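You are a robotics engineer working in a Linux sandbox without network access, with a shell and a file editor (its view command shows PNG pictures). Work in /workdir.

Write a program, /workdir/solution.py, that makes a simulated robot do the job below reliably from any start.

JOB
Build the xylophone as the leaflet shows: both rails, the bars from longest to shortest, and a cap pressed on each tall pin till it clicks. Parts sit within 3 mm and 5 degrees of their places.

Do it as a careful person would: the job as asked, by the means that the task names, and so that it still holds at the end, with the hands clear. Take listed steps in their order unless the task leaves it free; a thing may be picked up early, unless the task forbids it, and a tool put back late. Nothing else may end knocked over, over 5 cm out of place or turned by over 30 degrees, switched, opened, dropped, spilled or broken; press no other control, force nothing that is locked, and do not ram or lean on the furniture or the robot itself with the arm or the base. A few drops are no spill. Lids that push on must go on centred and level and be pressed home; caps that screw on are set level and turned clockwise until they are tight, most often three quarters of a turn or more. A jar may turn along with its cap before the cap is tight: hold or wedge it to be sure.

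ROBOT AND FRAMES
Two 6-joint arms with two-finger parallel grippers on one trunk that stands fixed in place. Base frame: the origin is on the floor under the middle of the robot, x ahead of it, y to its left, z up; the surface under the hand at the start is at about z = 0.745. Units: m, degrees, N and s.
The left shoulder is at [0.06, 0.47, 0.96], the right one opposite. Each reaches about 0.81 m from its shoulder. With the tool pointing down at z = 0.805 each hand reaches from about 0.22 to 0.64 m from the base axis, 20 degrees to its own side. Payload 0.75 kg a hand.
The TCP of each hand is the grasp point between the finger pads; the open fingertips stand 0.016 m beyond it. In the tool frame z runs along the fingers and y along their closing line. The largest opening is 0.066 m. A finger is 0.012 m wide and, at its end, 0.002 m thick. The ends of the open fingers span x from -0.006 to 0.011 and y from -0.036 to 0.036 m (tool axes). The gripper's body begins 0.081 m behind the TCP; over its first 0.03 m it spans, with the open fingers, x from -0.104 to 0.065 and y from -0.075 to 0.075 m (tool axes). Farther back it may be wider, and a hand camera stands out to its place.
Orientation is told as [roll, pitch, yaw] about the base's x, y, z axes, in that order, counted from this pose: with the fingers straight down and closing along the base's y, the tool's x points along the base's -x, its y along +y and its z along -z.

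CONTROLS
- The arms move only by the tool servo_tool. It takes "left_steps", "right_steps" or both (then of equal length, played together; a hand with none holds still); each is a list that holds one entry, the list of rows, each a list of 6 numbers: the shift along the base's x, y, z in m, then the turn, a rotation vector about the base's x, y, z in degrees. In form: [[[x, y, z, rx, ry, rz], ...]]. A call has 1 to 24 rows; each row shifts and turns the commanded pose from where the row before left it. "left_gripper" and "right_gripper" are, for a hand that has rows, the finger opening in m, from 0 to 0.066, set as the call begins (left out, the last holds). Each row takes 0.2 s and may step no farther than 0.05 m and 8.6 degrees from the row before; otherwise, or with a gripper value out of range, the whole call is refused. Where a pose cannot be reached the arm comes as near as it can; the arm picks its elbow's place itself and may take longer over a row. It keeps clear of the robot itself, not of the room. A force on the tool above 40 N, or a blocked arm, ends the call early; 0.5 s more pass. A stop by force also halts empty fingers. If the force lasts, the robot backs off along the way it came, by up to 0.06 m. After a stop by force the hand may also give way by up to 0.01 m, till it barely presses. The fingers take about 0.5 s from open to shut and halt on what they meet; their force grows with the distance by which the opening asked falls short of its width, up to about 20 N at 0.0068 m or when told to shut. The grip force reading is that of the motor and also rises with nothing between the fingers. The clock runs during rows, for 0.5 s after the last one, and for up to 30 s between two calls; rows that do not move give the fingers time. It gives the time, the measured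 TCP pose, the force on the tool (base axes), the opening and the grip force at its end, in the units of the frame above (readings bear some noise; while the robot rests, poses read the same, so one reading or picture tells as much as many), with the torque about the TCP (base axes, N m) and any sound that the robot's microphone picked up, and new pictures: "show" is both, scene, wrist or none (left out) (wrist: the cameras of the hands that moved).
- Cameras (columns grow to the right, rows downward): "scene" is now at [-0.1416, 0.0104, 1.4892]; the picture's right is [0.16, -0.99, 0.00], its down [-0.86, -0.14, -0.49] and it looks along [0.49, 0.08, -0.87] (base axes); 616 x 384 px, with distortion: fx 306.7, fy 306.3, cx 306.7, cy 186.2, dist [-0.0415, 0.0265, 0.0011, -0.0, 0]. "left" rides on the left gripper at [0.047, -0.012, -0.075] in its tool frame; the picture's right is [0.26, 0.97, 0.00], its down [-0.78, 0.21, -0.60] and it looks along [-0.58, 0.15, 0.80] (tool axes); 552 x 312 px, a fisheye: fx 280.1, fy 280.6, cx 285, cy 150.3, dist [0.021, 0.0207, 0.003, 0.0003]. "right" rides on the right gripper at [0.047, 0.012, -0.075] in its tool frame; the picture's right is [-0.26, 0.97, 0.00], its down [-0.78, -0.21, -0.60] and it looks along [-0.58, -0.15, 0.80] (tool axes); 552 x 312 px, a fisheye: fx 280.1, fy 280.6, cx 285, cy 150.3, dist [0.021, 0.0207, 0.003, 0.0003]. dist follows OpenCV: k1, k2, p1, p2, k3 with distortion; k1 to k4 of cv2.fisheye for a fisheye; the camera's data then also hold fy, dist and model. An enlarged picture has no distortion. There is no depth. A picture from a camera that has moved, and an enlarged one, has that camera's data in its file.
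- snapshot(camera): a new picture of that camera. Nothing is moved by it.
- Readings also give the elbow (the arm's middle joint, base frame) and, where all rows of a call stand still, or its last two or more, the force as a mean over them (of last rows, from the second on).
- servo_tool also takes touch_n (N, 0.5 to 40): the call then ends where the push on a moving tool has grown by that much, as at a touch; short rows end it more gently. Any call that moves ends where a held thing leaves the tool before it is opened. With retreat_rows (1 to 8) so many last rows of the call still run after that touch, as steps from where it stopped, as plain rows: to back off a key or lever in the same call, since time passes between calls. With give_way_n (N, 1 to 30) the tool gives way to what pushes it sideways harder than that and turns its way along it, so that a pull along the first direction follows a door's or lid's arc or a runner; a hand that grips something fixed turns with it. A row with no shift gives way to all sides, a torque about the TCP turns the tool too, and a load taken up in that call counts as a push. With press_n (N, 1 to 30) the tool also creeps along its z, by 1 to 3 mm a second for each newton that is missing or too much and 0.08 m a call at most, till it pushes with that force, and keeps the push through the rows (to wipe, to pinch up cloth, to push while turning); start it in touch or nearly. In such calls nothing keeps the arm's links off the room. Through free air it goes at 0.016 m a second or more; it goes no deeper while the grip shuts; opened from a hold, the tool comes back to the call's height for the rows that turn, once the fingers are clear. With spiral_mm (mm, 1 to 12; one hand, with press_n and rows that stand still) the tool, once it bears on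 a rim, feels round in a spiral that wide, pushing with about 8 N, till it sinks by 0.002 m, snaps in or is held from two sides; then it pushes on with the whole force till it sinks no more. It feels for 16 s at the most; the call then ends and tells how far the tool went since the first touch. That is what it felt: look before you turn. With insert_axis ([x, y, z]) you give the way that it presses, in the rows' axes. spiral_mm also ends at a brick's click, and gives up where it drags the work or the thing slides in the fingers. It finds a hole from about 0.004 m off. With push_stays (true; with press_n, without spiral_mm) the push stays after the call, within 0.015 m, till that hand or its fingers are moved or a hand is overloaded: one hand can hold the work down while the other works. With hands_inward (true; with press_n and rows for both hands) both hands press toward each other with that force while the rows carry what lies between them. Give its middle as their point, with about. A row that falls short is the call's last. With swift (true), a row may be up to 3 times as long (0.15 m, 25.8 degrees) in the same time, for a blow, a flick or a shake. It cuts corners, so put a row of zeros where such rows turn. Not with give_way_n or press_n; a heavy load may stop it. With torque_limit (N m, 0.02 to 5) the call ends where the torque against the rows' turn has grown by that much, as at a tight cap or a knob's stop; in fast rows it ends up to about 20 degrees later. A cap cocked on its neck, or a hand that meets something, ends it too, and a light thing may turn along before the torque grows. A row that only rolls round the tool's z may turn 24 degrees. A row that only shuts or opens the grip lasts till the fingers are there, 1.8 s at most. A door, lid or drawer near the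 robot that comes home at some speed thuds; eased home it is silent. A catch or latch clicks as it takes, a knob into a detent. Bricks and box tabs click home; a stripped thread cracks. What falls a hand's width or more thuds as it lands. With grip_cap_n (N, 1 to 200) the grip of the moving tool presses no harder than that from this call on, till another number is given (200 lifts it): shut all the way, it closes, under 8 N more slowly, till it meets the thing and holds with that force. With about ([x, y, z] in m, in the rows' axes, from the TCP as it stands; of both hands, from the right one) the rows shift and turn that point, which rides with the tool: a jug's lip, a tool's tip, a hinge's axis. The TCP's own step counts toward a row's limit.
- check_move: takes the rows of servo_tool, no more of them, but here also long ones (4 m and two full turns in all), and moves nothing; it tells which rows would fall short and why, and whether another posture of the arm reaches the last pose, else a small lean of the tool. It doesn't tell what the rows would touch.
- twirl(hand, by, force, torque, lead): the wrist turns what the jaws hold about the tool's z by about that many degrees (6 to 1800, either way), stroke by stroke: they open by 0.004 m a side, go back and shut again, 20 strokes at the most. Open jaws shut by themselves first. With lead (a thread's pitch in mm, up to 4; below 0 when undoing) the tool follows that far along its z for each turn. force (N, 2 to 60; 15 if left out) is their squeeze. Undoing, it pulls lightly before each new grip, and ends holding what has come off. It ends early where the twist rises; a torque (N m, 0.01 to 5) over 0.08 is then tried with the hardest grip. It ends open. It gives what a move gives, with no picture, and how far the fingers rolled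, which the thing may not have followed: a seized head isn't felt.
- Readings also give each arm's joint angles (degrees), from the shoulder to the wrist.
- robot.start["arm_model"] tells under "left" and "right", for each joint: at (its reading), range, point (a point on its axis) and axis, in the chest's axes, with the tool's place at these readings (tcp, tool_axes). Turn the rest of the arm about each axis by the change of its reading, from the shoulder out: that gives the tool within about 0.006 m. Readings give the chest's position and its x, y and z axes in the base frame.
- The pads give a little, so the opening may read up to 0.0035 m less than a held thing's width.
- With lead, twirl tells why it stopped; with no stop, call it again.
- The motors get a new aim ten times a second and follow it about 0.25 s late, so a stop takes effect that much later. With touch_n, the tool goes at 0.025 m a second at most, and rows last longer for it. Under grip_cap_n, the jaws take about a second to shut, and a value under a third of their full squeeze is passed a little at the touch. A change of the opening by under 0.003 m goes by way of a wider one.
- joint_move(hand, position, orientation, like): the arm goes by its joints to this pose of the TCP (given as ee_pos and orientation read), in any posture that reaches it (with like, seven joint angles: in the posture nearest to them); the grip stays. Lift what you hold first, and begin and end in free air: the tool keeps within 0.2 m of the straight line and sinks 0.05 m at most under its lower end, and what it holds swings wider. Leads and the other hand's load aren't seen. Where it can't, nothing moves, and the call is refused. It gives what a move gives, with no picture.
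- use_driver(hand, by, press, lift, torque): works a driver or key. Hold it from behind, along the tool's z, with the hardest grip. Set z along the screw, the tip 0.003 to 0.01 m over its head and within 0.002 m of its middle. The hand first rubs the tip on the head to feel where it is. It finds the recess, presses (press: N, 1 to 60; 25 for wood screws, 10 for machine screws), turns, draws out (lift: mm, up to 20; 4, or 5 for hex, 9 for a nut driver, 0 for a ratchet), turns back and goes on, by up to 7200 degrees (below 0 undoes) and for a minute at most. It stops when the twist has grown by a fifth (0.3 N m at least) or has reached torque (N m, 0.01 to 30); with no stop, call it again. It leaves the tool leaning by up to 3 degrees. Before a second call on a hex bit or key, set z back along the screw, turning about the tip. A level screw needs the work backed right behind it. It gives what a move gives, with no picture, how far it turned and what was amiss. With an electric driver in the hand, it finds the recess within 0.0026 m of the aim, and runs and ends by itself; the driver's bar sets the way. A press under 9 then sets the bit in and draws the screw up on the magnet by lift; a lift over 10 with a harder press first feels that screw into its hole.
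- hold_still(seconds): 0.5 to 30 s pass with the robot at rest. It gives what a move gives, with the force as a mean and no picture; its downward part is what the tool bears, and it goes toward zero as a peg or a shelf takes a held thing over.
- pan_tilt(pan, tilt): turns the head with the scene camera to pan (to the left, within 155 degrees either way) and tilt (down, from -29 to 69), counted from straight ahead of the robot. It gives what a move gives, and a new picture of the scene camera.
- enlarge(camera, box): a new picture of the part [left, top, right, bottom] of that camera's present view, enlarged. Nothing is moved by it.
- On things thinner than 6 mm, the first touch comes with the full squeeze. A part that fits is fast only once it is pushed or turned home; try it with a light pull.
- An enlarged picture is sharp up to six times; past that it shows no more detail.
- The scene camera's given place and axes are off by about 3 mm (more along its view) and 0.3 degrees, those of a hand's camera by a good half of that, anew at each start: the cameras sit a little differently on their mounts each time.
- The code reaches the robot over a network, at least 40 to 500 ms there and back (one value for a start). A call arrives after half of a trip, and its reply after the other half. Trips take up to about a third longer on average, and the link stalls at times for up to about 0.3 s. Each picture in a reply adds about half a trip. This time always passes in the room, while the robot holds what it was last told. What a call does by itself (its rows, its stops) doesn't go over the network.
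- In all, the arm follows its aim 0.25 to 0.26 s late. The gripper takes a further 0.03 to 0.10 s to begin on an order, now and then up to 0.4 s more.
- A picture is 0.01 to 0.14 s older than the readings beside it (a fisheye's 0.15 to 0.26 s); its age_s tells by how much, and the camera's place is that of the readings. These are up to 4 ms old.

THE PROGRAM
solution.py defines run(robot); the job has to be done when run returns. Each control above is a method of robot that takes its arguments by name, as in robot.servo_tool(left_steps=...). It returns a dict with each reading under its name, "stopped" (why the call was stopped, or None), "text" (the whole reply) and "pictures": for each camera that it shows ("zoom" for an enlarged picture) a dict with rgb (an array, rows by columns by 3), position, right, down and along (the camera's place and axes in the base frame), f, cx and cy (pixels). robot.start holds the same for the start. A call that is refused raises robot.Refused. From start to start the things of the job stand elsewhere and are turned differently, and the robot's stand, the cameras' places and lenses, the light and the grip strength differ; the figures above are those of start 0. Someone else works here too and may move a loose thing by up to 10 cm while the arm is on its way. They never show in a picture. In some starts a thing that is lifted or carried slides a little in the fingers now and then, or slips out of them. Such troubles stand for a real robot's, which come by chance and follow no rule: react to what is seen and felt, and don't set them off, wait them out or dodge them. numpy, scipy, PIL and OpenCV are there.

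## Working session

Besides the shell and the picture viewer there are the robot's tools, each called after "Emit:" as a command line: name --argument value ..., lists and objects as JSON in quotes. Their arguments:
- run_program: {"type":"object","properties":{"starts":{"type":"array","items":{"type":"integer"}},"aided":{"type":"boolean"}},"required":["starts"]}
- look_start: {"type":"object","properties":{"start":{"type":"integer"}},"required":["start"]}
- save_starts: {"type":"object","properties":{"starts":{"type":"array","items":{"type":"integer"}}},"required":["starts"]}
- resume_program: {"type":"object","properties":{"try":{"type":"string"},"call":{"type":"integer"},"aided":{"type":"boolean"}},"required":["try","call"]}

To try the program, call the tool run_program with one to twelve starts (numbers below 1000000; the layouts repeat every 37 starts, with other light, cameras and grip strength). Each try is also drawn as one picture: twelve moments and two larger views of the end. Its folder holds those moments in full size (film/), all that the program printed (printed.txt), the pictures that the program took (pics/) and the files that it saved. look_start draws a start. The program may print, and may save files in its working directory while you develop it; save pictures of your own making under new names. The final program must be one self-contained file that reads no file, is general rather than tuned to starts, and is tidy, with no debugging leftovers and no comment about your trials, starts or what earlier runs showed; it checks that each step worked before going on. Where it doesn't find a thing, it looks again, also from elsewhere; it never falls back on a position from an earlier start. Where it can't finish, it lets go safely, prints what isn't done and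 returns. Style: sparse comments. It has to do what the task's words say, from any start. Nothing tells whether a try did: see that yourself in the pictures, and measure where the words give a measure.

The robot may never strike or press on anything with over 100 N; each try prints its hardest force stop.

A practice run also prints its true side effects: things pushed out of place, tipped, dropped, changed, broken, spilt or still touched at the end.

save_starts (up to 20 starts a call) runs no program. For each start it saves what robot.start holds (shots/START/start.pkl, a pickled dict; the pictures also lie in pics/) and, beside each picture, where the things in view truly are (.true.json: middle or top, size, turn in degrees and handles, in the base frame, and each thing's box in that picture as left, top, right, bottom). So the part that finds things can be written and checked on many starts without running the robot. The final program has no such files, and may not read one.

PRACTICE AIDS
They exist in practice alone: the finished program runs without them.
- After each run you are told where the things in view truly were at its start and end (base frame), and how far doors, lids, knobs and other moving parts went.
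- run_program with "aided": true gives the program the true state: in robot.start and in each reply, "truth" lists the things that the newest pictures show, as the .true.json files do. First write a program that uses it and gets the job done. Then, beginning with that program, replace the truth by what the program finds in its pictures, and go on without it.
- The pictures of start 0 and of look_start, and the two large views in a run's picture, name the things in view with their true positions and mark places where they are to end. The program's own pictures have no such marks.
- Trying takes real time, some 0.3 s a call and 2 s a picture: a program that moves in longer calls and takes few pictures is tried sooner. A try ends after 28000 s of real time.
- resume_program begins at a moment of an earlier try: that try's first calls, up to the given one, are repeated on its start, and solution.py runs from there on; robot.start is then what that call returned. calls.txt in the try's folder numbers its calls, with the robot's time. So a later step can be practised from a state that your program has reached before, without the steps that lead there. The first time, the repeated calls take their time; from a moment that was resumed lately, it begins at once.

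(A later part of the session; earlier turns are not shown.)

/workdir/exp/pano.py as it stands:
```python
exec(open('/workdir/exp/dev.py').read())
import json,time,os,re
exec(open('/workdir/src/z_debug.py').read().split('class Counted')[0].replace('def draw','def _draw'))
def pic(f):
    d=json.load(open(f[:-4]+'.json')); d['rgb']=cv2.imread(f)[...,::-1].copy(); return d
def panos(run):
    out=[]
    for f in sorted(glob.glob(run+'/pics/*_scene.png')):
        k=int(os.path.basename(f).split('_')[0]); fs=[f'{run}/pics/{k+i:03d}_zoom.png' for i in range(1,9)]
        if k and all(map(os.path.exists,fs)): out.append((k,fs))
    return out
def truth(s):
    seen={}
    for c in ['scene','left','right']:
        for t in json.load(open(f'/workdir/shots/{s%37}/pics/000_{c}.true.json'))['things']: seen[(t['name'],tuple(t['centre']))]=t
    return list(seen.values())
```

```bash
cd /workdir; sed -n 331,641p src/h_job.py; cat src/z_debug.py
```

```text
            self.thread()
            if self.threaded()[0] or arm.clicked:
                return self.press()
            self.back_off()
            arm.line(self.beside())
            self.look(2)
        raise Trouble("a cap does not go onto its pin")


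# ---------------------------------------------------------------- the job

class Job:
    def __init__(self, robot):
        self.robot, self.table = robot, Table()
        self.arms = [Arm(robot, "left"), Arm(robot, "right")]
        self.out, self.calibrated = list(self.arms), []
        self.cleared, self.last, self.pulls = set(), None, 0

    def drive_to(self, arm, T, gap=None):
        for attempt in range(5):
            way = route(arm, T, self.table.ground(arm.part))
            if way is not None and arm.drive(way, gap=gap):
                say("travel", arm.name, len(way), offset(arm.tool(), T) * U)  #DBG
                return
            say("  no route" if way is None else "  cut short")  #DBG
            above = pose([0.42, 0.2 * arm.side, 0.92], lean_rotation(-40 * DEG * arm.side, 15 * DEG))
            way = way is None and attempt % 2 and route(arm, above, self.table.ground(arm.part))
            if way:
                arm.drive(way)
            else:
                inward = unit((arm.shoulder - arm.tool()[:3, 3]) * [1, 1, 0]) * (arm.q[2] < 60 * DEG)
                arm.line(shifted(arm.tool(), 0.02 * (EZ + inward)), step=0.007)
        arm.mishaps.append((T, 20))
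        raise Trouble(f"the {arm.name} arm does not get there")

    def park(self, but=None):
        for arm in [arm for arm in self.out if arm is not but]:
            self.drive_to(arm, pose([0.22, 0.52 * arm.side, 1.1], DOWN))
            self.out.remove(arm)

    def travel(self, arm, T, gap=None):
        self.park(but=arm)
        self.out = [arm]
        self.drive_to(arm, T, gap)

    def survey(self, anew=False):
        self.park()
        for part in self.table.loose() if anew else ():
            part.T = None
        table, view = self.table, panorama(self.robot, 50)
        table.gain = view.balance(table.gain)
        if table.mat is None:
            table.first_look(view)
        view.T = shifted(view.told, table.head_error)
        table.look(view)
        say("survey", len(table.loose()), "loose;", len(table.caps), "caps", [p.name for p in table.rails + table.bars if p.T is None])  #DBG
        draw(view, "survey", (pose(), table.scenery()))  #DBG

    def look_around(self):
        """Searches the table with the hands' cameras, which see behind things, till the next part is found."""
        table = self.table
        for x, y, azimuth in ((0.5, 0.1, -20), (0.5, 0.33, 0), (0.36, 0.12, -20), (0.36, 0.4, 30)):
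            for arm in self.arms:
                self.calibrate(arm)
                self.travel(arm, pose([x, y * arm.side, 0.91], lean_rotation(azimuth * DEG * arm.side, 25 * DEG)), 0.06)
                view = arm.picture("wide")
                orient(table, arm, view)
                table.look(view, whole=False)
                say("look around", len(table.loose()), "loose;", len(table.caps), "caps")  #DBG
                draw(view, "around", (pose(), table.scenery()))  #DBG
                if table.wanted():
                    return

    def calibrate(self, arm):
        """Learns the arm's errors from looks at the kit in several postures."""
        if arm in self.calibrated:
            return
        seen = 0
        for x, y, z, azimuth, lean in ((0.45, 0.08, 0.9, 0, 30), (0.47, 0.14, 0.88, -100, 25), (0.43, 0.1, 0.88, 70, 20),
                                       (0.45, 0.12, 0.93, -40, 25), (0.45, 0.2, 0.93, 30, 25)):
            self.travel(arm, pose([x, y * arm.side, z], lean_rotation(azimuth * DEG * arm.side, lean * DEG)), 0.05)
            view = arm.picture("wide")
            if not seen:
                f = arm.find_fingers(arm.picture("middle"))
                say("fingers", f.share, f.count, arm.eye[:3, 3] / MM)  #DBG
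                view.T = arm.tool() @ arm.eye
            seen += orient(self.table, arm, view, coarse=True)
            if seen == 3:
                self.calibrated.append(arm)
                return
        raise Trouble(f"the {arm.name} hand's camera does not find the kit")

    def close_in(self, arm, T):
        """Lowers the open fingers to the pose T."""
        arm.line(shifted(T, approach(T) * 0.012), step=0.008)
        arm.settle(shifted(T, approach(T) * 0.010), within=MM, tries=2)
        arm.line(T, step=0.005)
        miss = arm.settle(T, within=0.9 * MM, tries=3)
        say("  at grip", miss / MM, offset(T, arm.tool()) * U)  #DBG
        if miss > 4.5 * MM or arm.tool()[2, 3] > T[2, 3] + 3.5 * MM:
            raise Trouble("the fingers are stopped on their way down")

    def pick(self, move):
        """Grips the part; False if it lies otherwise than planned."""
        arm, part, grip = move.arm, move.part, move.grip
        cap, aim_at = part.kind == "cap", move.start @ grip["open"]
        self.travel(arm, shifted(aim_at, approach(aim_at) * HOVER), move.gap)
        room = self.table.ground(part).room(apply(aim_at, finger_points(move.gap)), 0.002)
        part.T = T = see_loose(self.table, arm, part, move.start)
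        if cap and move.skewed:
            T = pose(part.middle() - EZ * CAP_H / 2, move.start[:3, :3])
        change, patience = offset(move.start, T), 1 + max(part.looks - 1, 0) / 2
        part.looks += 1
        if np.linalg.norm(change[:3]) > (0.006 if move.cost < 4 else 0.003) * patience or np.linalg.norm(change[3:]) > 7 * DEG * patience:
            return False
        if self.table.ground(part).room(apply(T @ grip["open"], finger_points(move.gap)), 0.002) < min(room, 0) - 5 * MM and part.looks < 4:
            return False
        part.looks, T = 0, shifted(T, EZ * 1.5 * MM * len(self.table.pin_under(part)))
        self.close_in(arm, T @ grip["open"])
        for _ in range(2):
            arm.grip(0)
            say("  gripped", arm.gap / MM, offset(T @ grip["open"], arm.tool()) * U)  #DBG
            if -3.6 * MM < arm.gap - grip["width"] < (4 if move.skewed else 1.5) * MM:
                break
        else:
            arm.grip(move.gap)
            raise Trouble(f"the fingers missed {part.name}")
        held = inv(arm.tool()) @ T @ grip["open"] @ inv(grip["shut"])
        arm.part, arm.width, arm.held = part, arm.gap, shifted(held, EY * (inv(grip["shut"]) - held)[1, 3] * cap)
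        return True

    def lift(self, move):
        """Raises the gripped part, after drawing it out from under the ends of the fitted bars."""
        arm, part, cap = move.arm, move.part, move.part.kind == "cap"
        eaves = Ground(self.table.floor * 0, [bar for bar in self.table.bars if bar.on is not None])
        body, shifts = apply(part.T, part.body), np.vstack([ring(0, 0, 0, r * MM) for r in range(0, 40, 3)])
        aside = shifts[np.argmin((eaves.height(body + shifts[:, None], 0.006) > body[:, 2].max() + 0.008).any(1))]
        if aside.any():
            say("  aside", aside / MM)  #DBG
            arm.line(shifted(arm.tool(), 1.2 * aside + EZ * 0.004), step=0.004)
        arm.line(shifted(arm.tool(), approach(arm.tool()) * 0.02), step=0.007)
        if not (cap and move.skewed):
            view = arm.picture("close" if cap else "wide")
            see_held(arm, view)
            draw(view, "held", (gripped(arm), part.shapes))  #DBG

    def release(self, arm, extra, force=0):
        gap, arm.part = arm.width + extra, None
        arm.grip(gap, force)
        arm.line(shifted(arm.tool(), approach(arm.tool()) * HOVER), step=0.007)

    def put_down(self, move, look=True):
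        arm, part = move.arm, move.part
        self.travel(arm, shifted(move.end, EZ * 0.016) @ inv(arm.held))
        if look:
            view = arm.picture("wide")
            if part.kind != "cap":
                see_held(arm, view)
            orient(self.table, arm, view)
        arm.line(shifted(move.end, EZ * 0.004) @ inv(arm.held), step=0.005)
        arm.line(move.end @ inv(arm.held), step=0.002, loaded=True)
        say("  put down", offset(move.end, gripped(arm)) * U)  #DBG
        self.release(arm, 0.012)
        part.T, part.sure = move.settled, True

    def mount(self, move):
        table, arm, part = self.table, move.arm, move.part
        checkpoint(self, move)  #DBG
        seating, arm.clicked = Seating(table, move), False
        if table.pin_under(part):
            seating.push_home()
        elif part.kind == "cap":
            self.travel(arm, shifted(seating.beside(), EZ * 0.006))
            seating.look(4)
            seating.one_hole()
        else:
            self.travel(arm, seating.stance(seating.rises[0] + 0.016))
            seating.look(4)
            seating.two_holes()
        if part.kind == "cap":
            # Still bearing down, so that the fingers do not pull it off again.
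            self.release(arm, 0.007, force=4)
            part.T, part.on = seating.place(), seating.seat if arm.clicked else None
        else:
            self.release(arm, 0.007)
            seating.check()
        shift = np.linalg.norm(apply(seating.base, table.base.body) - apply(table.base.T, table.base.body), axis=1).max()
        say("  base shift", shift / MM)  #DBG
        table.move_base(seating.base if shift > 0.004 else table.base.T)

    def draw_base_in(self):
        """Pulls one end of the base a little nearer by a dowel, so that the far rail's seat comes into reach."""
        table, pull, options = self.table, -0.032 * EX, []
        for end in (-1, 1):
            knob = new_cap(table.base.T @ pose(dowel("walnut", end)))
            for arm, (ways, cost, starts, gaps) in Planner(table, self.arms, knob).here.items():
                far = np.linalg.norm(apply(table.base.T, dowel("maple", end)) - arm.shoulder)
                options.append((far + 0.005 * cost[0], arm, starts[0] @ ways[0]["open"], gaps[0]))
        if not options or self.pulls == 2:
            raise Trouble("the base is out of reach")
        self.pulls += 1
        _, arm, T, gap = min(options, key=lambda option: option[0])
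        self.calibrate(arm)
        self.travel(arm, shifted(T, EZ * HOVER), gap)
        T = see_base(table, arm, arm.picture("wide"), table.base.T, 4) @ inv(table.base.T) @ T
        self.close_in(arm, T)
        arm.grip(0)
        goal = shifted(T, pull)
        for _ in range(4):
            if apply(arm.tool(), PAD)[0] > apply(goal, PAD)[0] + 0.003:
                arm.line(goal, step=0.004)
                say("  pulled", offset(T, arm.tool()) * U, arm.gap / MM)  #DBG
        arm.drive([arm.q])
        arm.width = arm.gap
        self.release(arm, 0.012)
        self.survey()

    def let_go(self, arm):
        """Lifts the hand clear, and lays down what it holds."""
        if arm.part is None and arm.gap < 0.01:
            arm.grip(0.014)
        if arm.tool()[2, 3] < MAT + 0.08:
            arm.line(shifted(arm.tool(), approach(arm.tool()) * 0.03), step=0.007)
        if arm.part:
            part = arm.part
            part.T = gripped(arm)
            move = arm.refusals < 2 and Planner(self.table, [arm], part).to_ground(arm)
            arm.refusals += 1
            if move:
                self.put_down(move, look=False)
            else:
                drop = self.table.ground(part).room(apply(part.T, part.body), 0)
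                arm.line(shifted(arm.tool(), -EZ * drop), step=0.005, loaded=True)
                self.release(arm, 0.012)
            part.T = None
        arm.refusals = 0

    def next_move(self):
        table, arms, due = self.table, self.arms, self.table.wanted()
        if not due or due[0].kind == "cap":
            side = self.out[0].side if self.out else 1
            due.sort(key=lambda cap: (cap is not self.last, -side * cap.T[1, 3]))
            return next(filter(None, (plan(table, arms, cap, table.seats_for(cap)) for cap in due)), None)
        for part in table.loose():
            if part is not due[0] and part.T.tobytes() not in self.cleared:
                move = in_the_way(table, arms, part) and plan(table, arms, part, table.seats_for(part), park=True)
                if move:
                    return move
                self.cleared.add(part.T.tobytes())
        if due[0] is table.rails[0] and not seat_in_reach(table, arms, due[0]):
            self.draw_base_in()
            return self.next_move()
        return plan(table, arms, due[0], table.seats_for(due[0]))

    def step(self, fresh):
        """One carry. If there is none to make though the table has just been looked at, the hands' cameras search."""
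        table, move = self.table, self.next_move()
        if move is None and fresh:
            for part in table.wanted():
                part.T = None
            self.look_around()
            move = self.next_move()
        if move is None:
            table.ghosts = [] if fresh else table.ghosts
            raise Trouble("the next part is not found or not in reach")
        say("MOVE", move.part.name, describe(move))  #DBG
        self.calibrate(move.arm)
        self.last = move.part
        try:
            if self.pick(move):
                if move.seat is None or not table.pin_under(move.part):
                    self.lift(move)
                self.put_down(move) if move.seat is None else self.mount(move)
        except Trouble:
            move.arm.mishaps.append((move.arm.tool(), 2.5))
            raise

    def retire(self):
        for arm in self.out:
            self.let_go(arm)
        self.park()

    def build(self):
        """Works till the kit is built, or till many steps in a row have brought it no further."""
        stale, idle = self.table.mat is None, 0
        while self.table.undone() and idle < 16:
            left = self.table.undone()
            try:
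                if stale:
                    self.retire()
                    self.survey(anew=idle > 7)
                checkpoint(self)  #DBG
                self.step(stale)
                stale = False
            except Exception as trouble:
                say("TROUBLE", trouble if isinstance(trouble, Trouble) else traceback.format_exc())  #DBG
                print(f"Looking again: {trouble}")
                stale, idle = True, idle + 1
            idle = idle + 1 if self.table.undone() == left else 0
        for _ in range(4):
            try:
                self.retire()
                break
            except Exception as trouble:
                print(f"While drawing back: {trouble}")
        say("FAILED" if self.table.undone() else "DONE")  #DBG
        print("Not fitted: " + ", ".join(self.table.undone()) if self.table.undone() else "The xylophone is built.")


def run(robot):
    Job(robot).build()


import pickle, time, os, traceback, copy
U = np.r_[[1000] * 3, [1 / DEG] * 3]
LOGF = None; NPIC = [0]; CALLS = [0, 0.0]; RESUME = None; STOP = None; DRAW = True
def fmt(x):
    if isinstance(x, np.ndarray): return '[' + ' '.join('%.1f' % v for v in x.ravel()) + ']'
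    if isinstance(x, dict): return ' '.join('%s:%.2f' % (str(k)[:3], v) for k, v in sorted(x.items()))
    return '%.2f' % x if isinstance(x, float) else str(x)
def say(*a):
    if LOGF: LOGF.write(' '.join(map(fmt, a)) + '\n'); LOGF.flush()
def draw(view, tag, *items):
    if not DRAW or not LOGF: return
    im = view.rgb.copy(); view = copy.copy(view); view.backdrop = view.backdrop * 0
    for it, col in zip(items, [(255, 0, 255), (0, 255, 255), (255, 255, 0)]):
        C = inv(view.T) @ it[0]
        for kind, X, n, w in outline(view, C, it[1], it[2] if len(it) > 2 else (), step=4):
            u = np.round(view.pixels(apply(C, X))).astype(int); im[u[:, 1], u[:, 0]] = col
    NPIC[0] += 1; cv2.putText(im, '%d %s' % (NPIC[0], tag), (3, im.shape[0] - 6), 0, 0.6, (255, 255, 0), 2)
    cv2.imwrite('d%03d.jpg' % NPIC[0], im[..., ::-1], [1, 90]); say('  pic', NPIC[0], tag)
def keep(tag, view, *more):
    more = [dict(eye=m.eye, gap=m.gap, tool=m.tool(), held=m.held) if isinstance(m, Arm) else m for m in more]
    if LOGF: pickle.dump(dict(rgb=view.rgb, f=view.f, c=view.c, T=view.T, hidden=np.packbits(view.hidden > 0), more=more), open('%s%03d.pkl' % (tag, NPIC[0] + 1), 'wb'))
def trace(tag, arm, lag, loaded):
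    if LOGF: open('lead.txt', 'a').write(' '.join([tag, arm.name, str(CALLS[0]), str(int(loaded))] + ['%.2f' % v for v in np.r_[lag / DEG, arm.q / DEG, arm.force]]) + '\n')
def describe(m):
    G = m.grip['shut']; sk = rotvec(m.grip['open'][:3, :3] @ G[:3, :3].T) / DEG; lean = np.degrees(np.arctan2(G[0, 2], -G[2, 2])); u = apply(G, PAD)
    return '%s from %.3f,%.3f,%.3f t%.0f %s u%.0f z%.0f l%.0f c%.0f gap%.0f call%d t%.0f' % (m.arm.name, *m.start[:3, 3], m.part.tilt() / DEG, 'to seat' if m.seat is not None else 'to %.2f,%.2f,%.0f' % (*m.end[:2, 3], heading(m.end[:, 0]) / DEG), u[0] * 1000, u[2] * 1000, lean, m.cost, m.gap * 1000, *CALLS) + (' skew%.0f,%.0f' % (sk[2], sk[0]) if abs(sk).max() > 1 else '')
class Counted:
    def __init__(s, robot): s.r = robot; s.start = robot.start; s.Refused = robot.Refused
    def __getattr__(s, name):
        f = getattr(s.r, name)
        def call(*a, **k):
            CALLS[0] += 1; reply = f(*a, **k); CALLS[1] = reply.get('clock', CALLS[1]); return reply
        return call
class Saver(pickle.Pickler):
    def persistent_id(s, o):
        if isinstance(o, Counted): return 'robot'
        if isinstance(o, type) and o.__name__ in ('Job', 'Arm', 'Table', 'Part', 'Move'): return o.__name__
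def checkpoint(job, move=None):
    import gzip
    if globals().pop('SKIP', False): return
    job.pending = move
    if LOGF:
        with gzip.open('state%04d.gz' % CALLS[0], 'wb', 1) as f: Saver(f).dump(job)
    job.pending = None
    if move is None and STOP and STOP(job): job.park(); raise SystemExit('stop')
def load(path, robot):
    import gzip
    class Loader(pickle.Unpickler):
        def persistent_load(s, k): return robot if k == 'robot' else globals()[k]
    return Loader(gzip.open(path)).load()
def dropper(chance, seed=0):
    real, done, rng = Job.drive_to, set(), []
    def drive_to(self, arm, T, gap=None):
        if not rng: rng.append(np.random.default_rng(seed + int(abs(self.robot.start['left_ee_pos'][0] * 1e4 + int(np.asarray(self.robot.start['pictures']['scene']['rgb']).sum())))))
        part = arm.part
        if part and not arm.refusals:
            key = part.name + str(len(self.table.free_pins()))
            if key not in done and (done.add(key) or rng[0].random() < chance[part.kind]):
                way = route(arm, T, self.table.ground(part)); k = rng[0].integers(1, len(way) + 1)
                arm.drive(way[:k]); say('DROP', part.name, k, len(way), gripped(arm)[:3, 3] * 1000); arm.part = part.T = None
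                arm.drive([arm.q] * 3, gap=min(arm.width + 0.012, 0.06)); raise Trouble('test drop')
        return real(self, arm, T, gap)
    Job.drive_to = drive_to
real_run = run
def run(robot):
    global LOGF
    LOGF = open('log.txt', 'w'); robot = Counted(robot); t0 = time.time()
    try:
        if RESUME:
            CALLS[0] = int(RESUME[-7:-3]); job = load(RESUME, robot)
            if getattr(job, 'pending', None):
                first, move = job.step, job.pending
                def once(fresh): del job.step; job.mount(move)
                job.step = once; job.pending = None
                globals()['SKIP'] = True
            job.build()
        else: real_run(robot)
    except SystemExit as e: say('EXIT', e); print('exit', e)
    except Exception: say(traceback.format_exc()); print(traceback.format_exc()[-600:])
    say('END calls', CALLS[0], 'clock', CALLS[1], 'real', time.time() - t0, 'cpu', time.process_time()); LOGF.close()
```

```bash
cd /workdir; cat src/e_world.py src/g_plan.py
```

```text
# ---------------------------------------------------------------- the table and what is on it

CELL, CORNER, CELLS = 2 * MM, np.array([-0.1, -0.9]), (550, 900)
# The front edge and the top of the deck that carries the arms.
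DECK = (0.185, 0.845)
DOWN = np.diag([-1.0, 1.0, -1.0])


class Part:
    """A piece of the kit: T is where it lies, on is its pose on the base once it is fitted."""

    def __init__(self, kind, name, shapes, size, T=None):
        self.kind, self.name, self.shapes, self.size = kind, name, shapes, np.array(size)
        self.T, self.on, self.sure, self.looks = T, None, False, 0
        cuts = np.linspace(-0.5, 0.5, int(size[0] / 0.02) + 2) * size[0]
        self.solids = [block((a + b) / 2, 0, 0, size[2], b - a, size[1]) for a, b in zip(cuts, cuts[1:])]
        self.body = block(0, 0, 0, min(size[2], RAIL_H), size[0], size[1], 9)
        if kind in ("base", "cap"):
            self.solids = [V for _, V in shapes]
        self.solids += [V[::4] for colour, V in shapes if colour == "brass"]
        self.points = np.vstack(self.solids)

    def tilt(self):
        return np.arccos(np.clip(self.T[2, 2], -1, 1))

    def middle(self):
        return apply(self.T, EZ * self.size[2] / 2)


def new_cap(T):
    return Part("cap", "a cap", cap_shapes(), (2 * CAP_R, 2 * CAP_R, CAP_H), T)


def cells(P):
    return np.clip(np.round((P[..., :2] - CORNER) / CELL).astype(int), 0, np.array(CELLS) - 1)


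def disc(radius):
    k = 2 * int(round(radius / CELL)) + 1
    return cv2.getStructuringElement(cv2.MORPH_ELLIPSE, (k, k))


def raise_to(z, V):
    at = cells(V)
    low, high = at.min(0), at.max(0) + 1
    patch = z[low[0]:high[0], low[1]:high[1]]
    mask = cv2.fillConvexPoly(np.zeros(patch.shape, np.uint8), cv2.convexHull((at - low)[:, ::-1].astype(np.int32)), 1)
    np.maximum(patch, mask * V[:, 2].max(), out=patch, casting="unsafe")


def bare_floor():
    """Heights of the table and of the robot's own deck and feet."""
    z = np.full(CELLS, TABLE, np.float32)
    raise_to(z, block(0, 0, 0, DECK[1], 2 * DECK[0], 1.7))
    for y in (-0.47, 0.47):
        raise_to(z, ring(0.06, y, 0.93, 0.13))
    return z


class Ground:
    """A map of heights that tells how far points are above everything near them."""

    def __init__(self, floor, parts):
        self.z = floor.copy()
        for part in parts:
            for V in part.solids:
                raise_to(self.z, apply(part.T, V))
        self.grown = {}

    def height(self, P, near):
        k = int(round(near / CELL))
        if k not in self.grown:
            self.grown[k] = cv2.dilate(self.z, disc(near))
        at = cells(P)
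        return self.grown[k][at[..., 0], at[..., 1]]

    def room(self, P, near):
        return (P[..., 2] - self.height(P, near)).min(-1)


def lean_rotation(azimuth, lean):
    """The tool with its camera toward azimuth and its fingers leaning that way."""
    return rot(EZ * (azimuth + np.pi)) @ rot(EY * lean) @ DOWN


def sweep(arm, goal, pull):
    """Poses from the hand's to goal, round the shoulder, turning the way that the wrist allows."""
    ends = []
    for T in (arm.tool(), goal):
        w = T[:3, 3] - HAND * T[:3, 2] - arm.shoulder
        M = T[:3, :3] @ DOWN
        twist = np.arctan2(M[1, 0] - M[0, 1], M[0, 0] + M[1, 1])
        roll = arm.joints(T)[5]
        ends.append(np.r_[np.hypot(w[0], w[1]), heading(w), wrap(twist - heading(w) + roll) - roll, T[2, 3],
                          rotvec(rot(-EZ * twist) @ M)])
    a, b = ends
    d = b - a
    n = int(max(np.hypot(d[0], 0.6 * d[1]) / 0.012, abs(d[3]) / 0.012, (abs(d[1] + d[2]) + np.linalg.norm(d[4:])) / (3 * DEG))) + 1
    out = []
    for t in np.linspace(0, 1, n + 1):
        radius, bearing, spin, z, *tilt = a + t * d
        R = rot(EZ * (bearing + spin)) @ rot(tilt) @ DOWN
        radius -= pull * np.sin(np.pi * t)
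        p = arm.shoulder + radius * np.array([np.cos(bearing), np.sin(bearing), 0]) + HAND * R[:, 2]
        out.append(pose([p[0], p[1], z], R))
    return out


def route(arm, goal, ground):
    """Joint waypoints to goal: up as far as needed, across and down. None if there is no clear way."""
    points = np.vstack([BODY, finger_points(arm.gap)] + ([apply(arm.held, arm.part.points)] if arm.part else []))
    margin = 0.016 if arm.part else 0.022
    best = None
    for pull in (0, 0.04, -0.05, 0.09, -0.1, 0.15):
        across = sweep(arm, goal, pull)
        need = np.array([margin - ground.room(apply(T, points), 0.012) for T in across])
        z = np.array([T[2, 3] for T in across])
        rise = np.maximum(z, np.maximum.accumulate((z + need)[::-1])[::-1]) - z
        fall = np.maximum(z, np.maximum.accumulate(z + need)) - z
        lift = np.maximum(np.minimum(rise, fall), 0)
        lift = np.max([np.maximum(lift[k] - 0.006 * np.abs(np.arange(len(z)) - k).clip(3) + 0.018, 0) * (lift[k] > 0)
                       for k in range(len(z))], 0)
        path = [shifted(across[0], EZ * h) for h in np.arange(0, lift[0], 0.006)]
        path += [shifted(T, EZ * h) for T, h in zip(across, lift)]
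        path += [shifted(goal, EZ * h) for h in np.arange(0, lift[-1], 0.006)[::-1]]
        qs = arm.joints(np.array(path))
        low, high = np.minimum(LOW, qs[[0, -1]].min(0) - DEG), np.maximum(HIGH, qs[[0, -1]].max(0) + DEG / 2)
        cost = lift.max() + 0.2 * abs(pull)
        if np.all((qs > low) & (qs < high)) and np.abs(np.diff(qs, axis=0)).max() < 20 * DEG and (best is None or cost < best[0]):
            best = (cost, qs)
            if cost < 0.07:
                break
    if best is None:
        return None
    qs, pace = best[1], 2.4 if arm.part else 3.0
    last = len(qs) - 1
    marks = np.unique(np.clip(np.r_[np.arange(1, last - 1.5, pace), last - 1.5, last - 0.4, last], 0, last))
    return [qs[int(m)] + (m - int(m)) * (qs[min(int(m) + 1, last)] - qs[int(m)]) for m in marks]


# ---------------------------------------------------------------- choosing grips

HOVER = 0.035
NEVER = 1e3
# Tool poses in the part's axes before and after the fingers have squared it up, its width, and the room it needs.
GRIP = np.dtype([("open", float, (4, 4)), ("shut", float, (4, 4)), ("width", float), ("span", float), ("cost", float), ("fits", bool)])


class Move:
    """One carry: the arm, its grip on the part, and the part's poses before and after."""

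    def __init__(self, arm, part, grip, gap, start, end, cost):
        self.arm, self.part, self.grip, self.gap = arm, part, grip, gap
        self.start, self.end, self.cost = start, end, cost
        self.seat = self.settled = None
        self.skewed = False


def grip_at(point, azimuth, lean, back=0.0):
    R = lean_rotation(azimuth, lean)
    return pose(point - R @ (PAD + EZ * back), R)


def view_cost(lean):
    """Leaning by about 30 degrees puts the hand's camera right over the fingertips."""
    return np.abs(lean - 30 * DEG) / (12 * DEG) + 2 * (lean < 0)


def grips(part, skewed):
    """The ways to hold a part; skewed ones serve only to fetch it from an awkward place."""
    out = []
    if part.kind == "cap":
        ways = [(lean, 0) for lean in np.r_[-42:45:3, 51:310:3]] + list(product(range(-42, 45, 7), (-2.5, 2.5)))
        for lean, aside in ways:
            G = grip_at(np.array([aside * MM, 0, CAP_H / 2]), 0, lean * DEG, (3.2 if lean < 45 else 2.2) * MM)
            cost = view_cost(lean * DEG) * (lean < 45) + abs(aside)
            out.append((G, G, 2 * CAP_R, 2 * CAP_R + 0.004 * skewed, cost, lean < 45 and not aside))
    elif part.kind == "rail" and part.tilt() > 55 * DEG:
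        z = max(part.points[:, 2].max() - 0.009, 0.0275)
        for u, lean in product(PIN_U[3:5], np.r_[50:70:4, -66:-46:4] * DEG):
            G = grip_at(np.array([u, 0, z]), np.pi / 2, lean)
            out.append((G, G, 4.5 * MM, 4.5 * MM, 0, False))
    else:
        rail = part.kind == "rail"
        sides = [(pose(), part.size[1])] if part.tilt() < 60 * DEG else []
        sides += [(pose(EZ * BAR_H / 2, rot(EX * a * DEG)), BAR_H) for a in (-90, 90) if not rail and part.tilt() > 30 * DEG]
        spots = np.arange(-0.156, 0.16, 0.013) if rail else np.arange(-5, 6) * min(0.069 * part.size[0], part.size[0] / 10 - 0.004)
        spots = np.r_[spots, np.array([-1, 1]) * (part.size[0] / 2 - 0.012 - 0.008 * skewed)]
        leans = [-35, 10, 28, 34, 39] if skewed else [-35, -20, 0, 10, 18, 25, 30, 34, 38, 41]
        skews = product((0, -12, 12, -24, 24, -34, 34), (0, -8, 8)) if skewed else [(0, 0)]
        for (twist, roll), u, lean, extra in product(skews, spots, np.array(leans) * DEG, (0, 2.5 * MM, 4.5 * MM)):
            tip = np.array([u, 0, 2.5 * MM + extra])
            G = grip_at(tip + EZ * 4.8 * MM * (np.cos(lean) + abs(np.sin(lean))), 0, lean)
            fits = not skewed and (not rail or 0.085 < abs(u) < 0.12)
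            lever = abs(u) / 0.1 if not rail else max(abs(u) - 0.1, 0) / 0.02
            cost = view_cost(lean) + lever + extra / 0.002 + abs(twist) / 4 + abs(roll) / 3
            aslant = turned(turned(G, EZ * twist * DEG, tip), EX * roll * DEG, tip)
            for side, width in sides:
                span = (width + 0.022 * abs(np.sin(twist * DEG))) / np.cos(twist * DEG)
                out.append((side @ aslant, side @ G, width, span, cost, fits and width > BAR_H))
    return np.array(out, GRIP)


def gripped(arm):
    """Where the held part is, by the joints' readings."""
    return arm.tool() @ arm.held


def approach(T):
    """The way up from a grip at T that keeps between the fingers."""
    return unit(EZ - T[2, 1] * T[:3, 1])


class Planner:
    """Finds the next carry for a part: to its seat if one grip serves there and here, else to a better spot."""

    def __init__(self, table, arms, part, skewed=False, later=False):
        self.table, self.arms, self.part = table, arms, part
        self.others = table.ground(part)
        self.finished = Ground(self.others.z, table.to_come())
        self.others = self.finished if later else self.others
        self.grips = grips(part, skewed)
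        self.turns = np.array([flat([0, 0, 0], a) for a in np.arange(0, 360, 10 if part.kind == "cap" else 180) * DEG])
        self.here = self.picks(part.T, self.grips, Ground(self.others.z, [part]))

    def rate(self, arm, T, grips, state, ground, pin=None):
        """For each grip, with the part at T: the cost, the part's pose among its equal ones, and the opening."""
        equal = T @ self.turns
        poses = equal[:, None] @ grips[state]
        cost = np.zeros(poses.shape[:2])
        for lift in (HOVER, 0):
            q = arm.joints(shifted(poses, EZ * lift))
            slack = np.minimum(q - LOW, HIGH - q) - SPARE
            cost += (ramp(slack, 7 * DEG, 0) ** 2).sum(-1) * 1.5 + NEVER * (slack.min(-1) < 0)
        if state == "shut":
            cost += 4 * ramp(q[..., 2], 50 * DEG, 28 * DEG) ** 2
        if self.part.kind == "cap":
            cost += NEVER * (np.abs(poses[..., 2, 1]) > 0.1) + (poses[..., 2, 0] < 0) * 0.5
        if pin is not None:
            cost += np.linalg.norm((poses[..., :3, :3] @ PAD + poses[..., :3, 3] - pin)[..., :2], axis=-1) / 0.015
        wrist = poses[..., :3, 3] - HAND * poses[..., :3, 2]
        cost += 8 * ramp(np.hypot(np.maximum(wrist[..., 0] - DECK[0], 0), wrist[..., 2] - DECK[1]), 0.1, 0.07)
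        for M, weight in arm.mishaps:
            turn = 3 - (poses[..., :3, :3] * M[:3, :3]).sum((-1, -2))
            cost += weight * np.exp(-((poses[..., :2, 3] - M[:2, 3]) ** 2).sum(-1) / 0.04 ** 2 - turn / 0.15)
        good = (cost < NEVER) & (poses[..., 2, 2] < -0.6)
        gaps = np.broadcast_to(grips["span" if state == "open" else "width"], cost.shape) + 0.005
        fingers = finger_points(0)
        apart = np.sign(fingers[:, 1:2].reshape(2, -1).mean(1)).repeat(len(fingers) // 2)[:, None] * EY / 2
        body = ground.room(spread(poses[good], BODY), 0.006)
        bare, tight, roomy, wide = (self.others.room(spread(poses[good], fingers + apart * (gaps[good] + extra)[:, None, None]), near) > 0.5 * MM
                                    for extra, near in ((0, 0), (0, 0.002), (0, 0.004), (0.007, 0.002)))
        cost[good] += NEVER * ((body < 0.003) | ~bare) + 3 * ramp(body, 0.012, 0.003) + 7 * ~tight + 1.5 * ~roomy + 1.5 * ~wide
        cost[~good] = NEVER
        gaps[good] += 0.007 * wide
        best, each = cost.argmin(0), np.arange(len(grips))
        return cost[best, each], equal[best], gaps[best, each]

    def picks(self, T, grips, ground):
        """For each arm the cheapest grips on the part at T, with their costs, poses and openings."""
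        out = {}
        for arm in self.arms:
            cost, starts, gaps = self.rate(arm, T, grips, "open", ground)
            cost = cost + grips["cost"]
            keep = [k for k in np.argsort(cost)[:250] if cost[k] < NEVER]
            if keep:
                out[arm] = grips[keep], cost[keep], starts[keep], gaps[keep]
        return out

    def carry(self, T, picks, fit):
        """The cheapest move that leaves the part at T."""
        moves, pin = [], None
        if fit and self.part.kind == "bar":
            pin = min(apply(T, np.outer([-1, 1], EX) * 0.277 * self.part.size[0]), key=lambda p: apply(inv(self.table.base.T), p)[0])
        for arm, (grips, cost, starts, gaps) in picks.items():
            there, ends, _ = self.rate(arm, T, grips, "shut", self.others, pin)
            total = cost + there + NEVER * (fit & ~grips["fits"])
            k = total.argmin()
            moves.append(Move(arm, self.part, grips[k], gaps[k], starts[k], ends[k], total[k]))
        return min((move for move in moves if move.cost < NEVER), key=lambda move: move.cost, default=None)

    def to_seat(self, seats, picks):
        moves = []
        for seat in seats:
            move = self.carry(self.table.base.T @ seat, picks, True)
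            if move:
                move.seat = inv(self.table.base.T) @ move.end
                moves.append(move)
        return min(moves, key=lambda move: move.cost, default=None)

    def spots(self, R):
        """Free level places for the part turned like R, those in front of the base first."""
        table = self.table
        x, y = np.meshgrid(np.arange(-0.15, 0.151, 0.02), np.arange(-0.36, 0.361, 0.03))
        at = apply(table.mat, np.c_[x.ravel(), y.ravel(), 0 * x.ravel()])
        at = at[np.argsort(np.linalg.norm((at - apply(table.base.T, -0.15 * EX)) * [1, 0.7, 0], axis=1))]
        body = self.part.body @ R.T
        under = at[:, None] + body - body.mean(0)
        high = self.finished.height(under, 0.024 if self.part.kind == "cap" else 0.012).max(1)
        low = self.others.height(at[:, None] + 0.7 * (body - body.mean(0)), 0).min(1)
        level = (high - low < MM) & (np.abs(low - MAT) < MM)
        return [pose(np.r_[p[:2] - body.mean(0)[:2], z - body[:, 2].min() + MM], R) for p, z in zip(at[level], high[level])]

    def stances(self):
        """Turns in which to let the part go and those that it then falls into, the most wanted first."""
        part = self.part
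        if part.kind == "cap":
            wanted = [(0, 0)] if part.tilt() < 45 * DEG else [(20, 0)] if part.tilt() < 135 * DEG else [(110, 90)]
            return [(rot(EZ * yaw) @ rot(EY * a * DEG), rot(EZ * yaw) @ rot(EY * b * DEG))
                    for a, b in wanted for yaw in np.arange(0, 360, 30 if a else 360) * DEG]
        if part.kind == "rail":
            tilts = (-22, 22) if part.tilt() > 55 * DEG else (0,)
        else:
            tilts = (0, -48, 48) if part.tilt() > 30 * DEG else (0,)
        return [(rot(EZ * yaw) @ rot(EX * a * DEG), rot(EZ * yaw)) for a in tilts for yaw in np.arange(0, 180, 15) * DEG]

    def to_spot(self, seats):
        """A move to a free spot: best one from which the part can be fitted, else one that turns it or brings it in."""
        part, found, middle = self.part, [], apply(self.table.base.T, -0.15 * EX)
        upright = Part(part.kind, part.name, part.shapes, part.size, pose())
        square = grips(upright, False)
        places = [(rank, T, R) for loose, R in self.stances() for rank, T in list(enumerate(self.spots(loose)))[:90:3]]
        for rank, T, R in sorted(places, key=lambda place: place[0]):
            if not self.here or len(found) > 40 or (rank > 8 and any(move.cost < 50 for move in found)):
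                break
            move = self.carry(T, self.here, False)
            if not move:
                continue
            centre = apply(T, EZ * part.size[2] / 2)
            move.settled = pose([*centre[:2] - R[:2, 2] * part.size[2] / 2, self.others.height(centre, 0) - (part.body @ R.T)[:, 2].min()], R)
            after = R[2, 2] > 0.9 and self.to_seat(seats, self.picks(move.settled, square, self.others))
            far, was = (np.linalg.norm((p - middle)[:2]) for p in (centre, part.middle()))
            move.cost += (after.cost if after else 100) + 20 * far + 4 * (T[2, 2] < 0.8)
            if after or far < was - 0.05 or R[2, 2] > part.T[2, 2] + 0.05:
                found.append(move)
        return min(found, key=lambda move: move.cost, default=None)

    def least(self):
        return min((cost[0] for _, cost, _, _ in self.here.values()), default=NEVER)

    def to_ground(self, arm):
        """The move that lays down what the arm holds, as level as it can."""
        G, T = inv(arm.held), gripped(arm)
        picks = {arm: (np.array([(G, G, arm.width, arm.width, 0, False)], GRIP), np.zeros(1), [T], [arm.gap])}
        for R in [loose for loose, _ in self.stances()] + [rot(EZ * yaw * DEG) @ T[:3, :3] for yaw in (0, 45, -45, 90, -90)]:
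            for spot in self.spots(R)[:60:4]:
                move = self.carry(spot, picks, False)
                if move:
                    return move
        return None


def plan(table, arms, part, seats, park=False):
    """The next move for a part, to one of the seats unless it is only to be parked."""
    planner = Planner(table, arms, part)
    direct = None if park else planner.to_seat(seats, planner.here)
    if direct and (direct.cost < 9 or table.pin_under(part)):
        return direct
    staged = planner.to_spot(seats)
    if direct and not (staged and staged.cost + 3 < direct.cost):
        return direct
    if staged and (part.kind != "cap" or planner.least() < 7):
        return staged
    if part.kind == "cap" and part.tilt() > 0.1:
        part.T = pose(part.middle() - EZ * CAP_H / 2)
    elif staged:
        return staged
    move = Planner(table, arms, part, skewed=True).to_spot(seats)
    if move:
        move.skewed = True
    return move


def in_the_way(table, arms, part):
    """Whether a loose part lies on the base, or where the finished kit would bar the way to it."""
    kit, body = Ground(table.floor * 0, [table.base] + table.to_come()), apply(part.T, part.body)
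    if kit.height(body, 0.004).any():
        return True
    return kit.height(body, 0.08).any() and Planner(table, arms, part, later=True).least() > max(7, Planner(table, arms, part).least() + 2)


def seat_in_reach(table, arms, part):
    planner = Planner(table, arms, part)
    usual = grips(Part(part.kind, part.name, part.shapes, part.size, pose()), False)
    return bool(planner.picks(table.base.T @ table.seats[part], usual[usual["fits"]], planner.others))
```

```bash
cd /workdir; grep -nE "MOVE|TROUBLE|DROP|!!|DONE|FAILED|END|no route|cut short|survey |look around|lump|aside" runs/033_start91/log.txt | cut -c1-220 | head -70
```

```text
3:survey 18 loose; 8 caps []
5:MOVE a cap left from 0.675,0.121,0.745 t0 to 0.32,-0.02,-150 u-2 z9 l33 c4 gap26 call13 t14
22:MOVE a cap left from 0.673,0.122,0.745 t0 to 0.32,-0.02,-150 u-2 z9 l33 c2 gap30 call28 t86
31:DROP a cap 31 37 [323.7 33.8 793.3]
32:TROUBLE test drop
34:survey 18 loose; 8 caps []
36:MOVE the maple rail right from 0.423,-0.020,0.756 t0 to seat u-91 z9 l30 c0 gap30 call53 t133
56:DROP the maple rail 3 10 [453.0 -17.8 804.7]
57:TROUBLE test drop
59:  lump 0.94 [295.1 126.0 752.0]
60:survey 18 loose; 8 caps []
62:MOVE the maple rail right from 0.454,-0.017,0.756 t3 to seat u-104 z9 l30 c2 gap30 call90 t215
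115:MOVE the walnut rail left from 0.370,-0.019,0.756 t1 to seat u-91 z9 l30 c0 gap30 call128 t283
125:DROP the walnut rail 1 8 [376.7 -16.1 775.2]
126:TROUBLE test drop
128:  lump 0.94 [295.1 126.0 752.0]
129:survey 17 loose; 8 caps []
131:MOVE the walnut rail right from 0.377,-0.016,0.756 t1 to seat u-91 z9 l30 c1 gap30 call156 t318
165:MOVE bar 1 left from 0.607,0.324,0.756 t0 to seat u-49 z9 l30 c0 gap38 call182 t368
206:MOVE bar 2 left from 0.485,0.277,0.756 t0 to seat u-47 z9 l30 c0 gap38 call216 t419
216:DROP bar 2 41 42 [540.4 86.1 829.8]
217:TROUBLE test drop
219:survey 15 loose; 8 caps []
221:MOVE bar 2 left from 0.540,0.084,0.794 t0 to seat u47 z7 l0 c3 gap38 call242 t463
255:MOVE bar 3 left from 0.301,0.387,0.755 t39 to 0.39,-0.05,-45 u-56 z6 l90 c8 gap24 call269 t509
260:MOVE bar 3 left from 0.296,0.390,0.752 t31 to seat u-69 z14 l34 c12 gap38 call271 t520
261:   !!  None ["rm can: row 2 (row 2: the arm would meet the robot's body; short by 0.012 m and 0.0 degrees)"]
262:  cut short
263:   !!  None ["rm can: row 16 (row 16: the arm would meet the robot's body; short by 0.006 m and 0.0 degrees)"]
264:  cut short
265:   !!  None ["rm can: row 16 (row 16: the arm would meet the robot's body; short by 0.006 m and 0.0 degrees)"]
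266:  cut short
267:   !!  None ["rm can: row 16 (row 16: the arm would meet the robot's body; short by 0.004 m and 0.0 degrees)"]
268:  cut short
269:   !!  None ["rm can: row 16 (row 16: the arm would meet the robot's body; short by 0.008 m and 0.0 degrees)"]
270:  cut short
271:TROUBLE the left arm does not get there
273:survey 14 loose; 8 caps []
275:MOVE bar 3 left from 0.296,0.390,0.752 t31 to seat u-44 z14 l41 c23 gap38 call293 t559
276:   !!  None ["rm can: row 2 (row 2: the arm would meet the robot's body; short by 0.006 m and 0.0 degrees)"]
277:  cut short
282:MOVE bar 3 left from 0.299,0.389,0.754 t39 to 0.38,-0.02,90 u-22 z6 l90 c8 gap24 call298 t585
283:   !!  None ["rm can: row 1 (row 1: the arm would meet the robot's body; short by 0.01 m and 0.0 degrees)"]
284:  cut short
285:   !!  None ["rm can: row 1 (row 1: the arm would meet the robot's body; short by 0.011 m and 0.0 degrees)"]
286:   !!  None ["rm can: row 1 (row 1: the arm would meet the robot's body; short by 0.01 m and 0.0 degrees)"]
287:  cut short
288:   !!  None ["rm can: row 1 (row 1: the arm would meet the robot's body; short by 0.011 m and 0.0 degrees)"]
289:   !!  None ["rm can: row 1 (row 1: the arm would meet the robot's body; short by 0.01 m and 0.0 degrees)"]
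290:  cut short
291:   !!  None ["rm can: row 1 (row 1: the arm would meet the robot's body; short by 0.011 m and 0.0 degrees)"]
292:   !!  None ["rm can: row 1 (row 1: the arm would meet the robot's body; short by 0.01 m and 0.0 degrees)"]
293:  cut short
294:   !!  None ["rm can: row 1 (row 1: the arm would meet the robot's body; short by 0.011 m and 0.0 degrees)"]
295:   !!  None ["rm can: row 1 (row 1: the arm would meet the robot's body; short by 0.011 m and 0.0 degrees)"]
296:  cut short
297:   !!  None ["rm can: row 1 (row 1: the arm would meet the robot's body; short by 0.012 m and 0.0 degrees)"]
298:TROUBLE the left arm does not get there
299:   !!  None ["rm can: row 1 (row 1: the arm would meet the robot's body; short by 0.01 m and 0.0 degrees)"]
300:   !!  None ["rm can: row 1 (row 1: the arm would meet the robot's body; short by 0.01 m and 0.0 degrees)"]
301:  cut short
302:   !!  None ["rm can: row 1 (row 1: the arm would meet the robot's body; short by 0.011 m and 0.0 degrees)"]
303:   !!  None ["rm can: row 1 (row 1: the arm would meet the robot's body; short by 0.011 m and 0.0 degrees)"]
304:  cut short
305:   !!  None ["rm can: row 1 (row 1: the arm would meet the robot's body; short by 0.01 m and 0.0 degrees)"]
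306:   !!  None ["rm can: row 1 (row 1: the arm would meet the robot's body; short by 0.01 m and 0.0 degrees)"]
307:  cut short
308:   !!  None ["rm can: row 1 (row 1: the arm would meet the robot's body; short by 0.01 m and 0.0 degrees)"]
309:   !!  None ["rm can: row 1 (row 1: the arm would meet the robot's body; short by 0.011 m and 0.0 degrees)"]
310:  cut short
```

```bash
cd /workdir; sed -n 255,290p runs/033_start91/log.txt | cut -c1-200; awk '$3>=268 && $3<=305' runs/033_start91/lead.txt; cat exp/rep.py; ls runs/033_start91 | grep -v "^d[0-9]" | head -80
```

```text
MOVE bar 3 left from 0.301,0.387,0.755 t39 to 0.39,-0.05,-45 u-56 z6 l90 c8 gap24 call269 t509
travel left 20 [-1.3 -2.7 1.6 -0.4 0.3 -0.2]
orient 0.86 129 [-1.0 -1.0 1.8 -0.8 -1.2 0.6] True
sight bar 3 0.97 111 0.27 red:0.97 [-2.7 -5.7 0.8 -7.5 0.1 0.2]
  pic 58 sight bar 3
MOVE bar 3 left from 0.296,0.390,0.752 t31 to seat u-69 z14 l34 c12 gap38 call271 t520
   !!  None ["rm can: row 2 (row 2: the arm would meet the robot's body; short by 0.012 m and 0.0 degrees)"]
  cut short
   !!  None ["rm can: row 16 (row 16: the arm would meet the robot's body; short by 0.006 m and 0.0 degrees)"]
  cut short
   !!  None ["rm can: row 16 (row 16: the arm would meet the robot's body; short by 0.006 m and 0.0 degrees)"]
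  cut short
   !!  None ["rm can: row 16 (row 16: the arm would meet the robot's body; short by 0.004 m and 0.0 degrees)"]
  cut short
   !!  None ["rm can: row 16 (row 16: the arm would meet the robot's body; short by 0.008 m and 0.0 degrees)"]
  cut short
TROUBLE the left arm does not get there
travel left 21 [0.3 -0.9 0.4 0.2 -0.0 -0.1]
survey 14 loose; 8 caps []
  pic 59 survey
MOVE bar 3 left from 0.296,0.390,0.752 t31 to seat u-44 z14 l41 c23 gap38 call293 t559
   !!  None ["rm can: row 2 (row 2: the arm would meet the robot's body; short by 0.006 m and 0.0 degrees)"]
  cut short
travel left 20 [2.1 0.9 -0.3 0.1 0.2 -0.1]
orient 0.56 186 [-3.6 2.0 3.1 -0.0 0.2 0.9] True
sight bar 3 0.94 76 0.28 hol:0.83 red:0.98 [0.8 4.0 0.6 7.4 0.6 -0.4]
  pic 60 sight bar 3
MOVE bar 3 left from 0.299,0.389,0.754 t39 to 0.38,-0.02,90 u-22 z6 l90 c8 gap24 call298 t585
   !!  None ["rm can: row 1 (row 1: the arm would meet the robot's body; short by 0.01 m and 0.0 degrees)"]
  cut short
   !!  None ["rm can: row 1 (row 1: the arm would meet the robot's body; short by 0.011 m and 0.0 degrees)"]
   !!  None ["rm can: row 1 (row 1: the arm would meet the robot's body; short by 0.01 m and 0.0 degrees)"]
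  cut short
   !!  None ["rm can: row 1 (row 1: the arm would meet the robot's body; short by 0.011 m and 0.0 degrees)"]
   !!  None ["rm can: row 1 (row 1: the arm would meet the robot's body; short by 0.01 m and 0.0 degrees)"]
  cut short
drive left 268 0 -0.18 -1.06 -0.95 0.09 0.18 0.06 -43.40 55.26 43.57 3.08 81.42 -36.61 -1.70 1.90 -5.20
drive left 270 0 0.51 1.46 -0.07 -0.21 0.25 -0.30 -3.57 40.81 98.43 -2.59 91.40 -81.56 3.10 0.30 2.10
drive left 272 0 0.60 0.77 0.52 -0.26 -0.04 1.41 39.59 0.63 153.77 -55.37 54.13 19.94 1.40 0.40 4.30
drive left 274 0 0.18 -0.20 -0.26 -0.18 -0.10 0.19 39.93 1.81 153.89 -56.23 53.86 22.52 -0.70 -2.90 -6.90
drive left 276 0 0.13 -1.67 -0.64 0.17 0.49 -1.09 40.36 3.08 154.62 -56.71 52.92 23.32 2.70 1.80 -6.50
drive left 278 0 0.12 -1.60 -0.64 0.42 0.52 -0.82 39.46 2.92 155.01 -56.62 53.37 23.08 1.60 1.50 -7.20
drive left 280 0 -0.02 -1.54 -0.75 0.43 0.51 -1.08 39.88 3.38 154.45 -56.35 53.29 22.92 3.60 2.50 -7.30
drive left 282 0 0.06 -1.72 -0.81 0.71 0.47 -1.41 40.32 2.80 154.91 -56.48 53.50 22.36 3.20 2.80 -6.20
drive left 283 0 1.08 0.66 -1.13 -0.37 -0.09 1.82 15.92 -36.67 115.60 2.77 101.78 20.50 -4.60 0.20 -5.50
drive left 284 0 0.19 0.59 -0.26 -0.29 -0.14 0.12 17.08 -36.55 114.19 2.67 101.61 22.74 -2.90 -2.60 -5.60
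drive left 294 0 0.09 1.93 -0.23 -0.53 -0.15 1.34 37.46 7.15 154.42 -58.88 56.21 25.76 1.40 2.50 3.80
drive left 296 0 0.27 -0.21 0.62 0.02 0.13 -0.68 37.12 8.72 153.53 -59.61 55.78 27.68 1.40 -0.70 -5.90
drive left 297 0 0.43 0.47 0.02 -0.10 -0.01 0.51 37.11 19.44 152.83 -65.95 51.73 38.01 -3.60 -2.60 5.70
exec(open('/workdir/exp/pano.py').read())
import gzip
def load(path):
    class Loader(pickle.Unpickler):
        def persistent_load(s,k): return None if k=='robot' else globals()[k]
    job=Loader(gzip.open(path)).load(); tb=job.table
    for a in job.arms: a.mishaps=getattr(a,'mishaps',[])
    tb.head=getattr(tb,'head',np.array([-0.14,0,1.49]))
    for p in [tb.base]+tb.rails+tb.bars+tb.caps: p.sure=getattr(p,'sure',True); p.looks=0
    for i,b in enumerate(tb.bars): b.shapes=bar_shapes(i)
    return job
def calls(run):
    L=[l.split() for l in open(run+'/calls.txt') if l[0].isdigit()]
    z=sorted(glob.glob(run+'/pics/*_zoom.png'),key=lambda f:int(os.path.basename(f).split('_')[0]))
    e=[int(l[0]) for l in L if l[3]=='enlarge']; assert len(e)==len(z),(len(e),len(z))
    return dict(zip(e,z)),[int(l[0]) for l in L if l[3]=='pan_tilt']
def states(run): return {int(s[-7:-3]):s for s in sorted(glob.glob(run+'/state*.gz'))}
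def survey(run,call):
    P,_=calls(run); S=states(run); before=[c for c in S if c<call]
    v=stitch([pic(P[call+i]) for i in range(1,9)])
    if before: tb=load(S[max(before)]).table; v.balance(tb.gain)
    else: tb=Table(); v.balance(); tb.first_look(v)
    v.T=shifted(v.told,tb.head_error); return tb,v
def sighting(run,call):
    P,_=calls(run); job=load(states(run)[call]); log=open(run+'/log.txt').read()
    m=re.search(r'MOVE (.*?) (left|right) from ([-\d.]+),([-\d.]+),([-\d.]+).* gap(\d+) call%d '%call,log)
    arm=job.arms[m[2]=='right']; at=np.array([float(m[k]) for k in (3,4,5)])
    part=min([p for p in job.table.loose() if p.name==m[1]],key=lambda p:np.linalg.norm(p.T[:3,3]-at))
    a0=Arm(type('R',(),dict(start=pickle.load(open('/workdir/shots/%d/start.pkl'%(int(run.split('start')[1])%37),'rb'))))(),arm.name)
    seq=[P[c] for c in sorted(P) if c>call][:2]
    arm.q=inverse(shifted(View(pic(seq[0])).told@inv(a0.eye),-arm.shoulder)); arm.gap=int(m[6])*MM; arm.swung=False
    arm.robot=type('R',(),dict(enlarge=lambda s,**k:{'pictures':{'zoom':pic(seq.pop(0))}}))()
    return job,arm,part
show=draw
calls.txt
cap006.pkl
cap008.pkl
film
film.png
lead.txt
log.txt
pics
printed.txt
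solution.py
state0013.gz
state0028.gz
state0053.gz
state0077.gz
state0090.gz
state0102.gz
state0128.gz
state0142.gz
state0156.gz
state0168.gz
state0182.gz
state0195.gz
state0216.gz
state0227.gz
state0242.gz
state0255.gz
state0269.gz
state0271.gz
state0293.gz
state0298.gz
```

```bash
cd /workdir; sed -n '292,306p' runs/033_start91/calls.txt | cut -c1-330; tail -5 runs/033_start91/calls.txt | cut -c1-300; cat runs/033_start91/printed.txt | head -30; ls runs/033_start91/film; grep -l "robot's body" runs/0[23]*/log.txt | xargs grep -c "robot's body"
```

```text
292 560.8 s enlarge
293 561.1 s enlarge
294 577.5 s servo_tool
295 578.6 s servo_tool
296 579.9 s servo_tool
297 584.8 s servo_tool
298 585.0 s enlarge
299 594.5 s servo_tool
300 595.4 s servo_tool
301 596.4 s servo_tool
302 597.3 s servo_tool
303 598.4 s servo_tool
304 599.3 s servo_tool
305 600.4 s servo_tool
306 601.3 s servo_tool
403 695.4 s servo_tool
404 696.5 s servo_tool
405 697.4 s servo_tool
406 698.4 s servo_tool
407 699.3 s servo_tool
Looking again: test drop
Looking again: test drop
Looking again: test drop
Looking again: test drop
Looking again: the left arm does not get there
Looking again: the left arm does not get there
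Looking again: the left arm does not get there
Looking again: the left arm does not get there
Looking again: the left arm does not get there
Looking again: the left arm does not get there
Looking again: the left arm does not get there
While drawing back: the left arm does not get there
While drawing back: the left arm does not get there
While drawing back: the left arm does not get there
While drawing back: the left arm does not get there
Not fitted: bar 3, bar 4, bar 5, bar 6, bar 7, bar 8, 8 of the caps
00_0s.png
01_51s.png
02_81s.png
03_120s.png
04_160s.png
05_204s.png
06_266s.png
07_317s.png
08_399s.png
09_488s.png
10_595s.png
11_699s.png
runs/028_start17/log.txt:40
runs/031_start17/log.txt:25
runs/033_start91/log.txt:115
```

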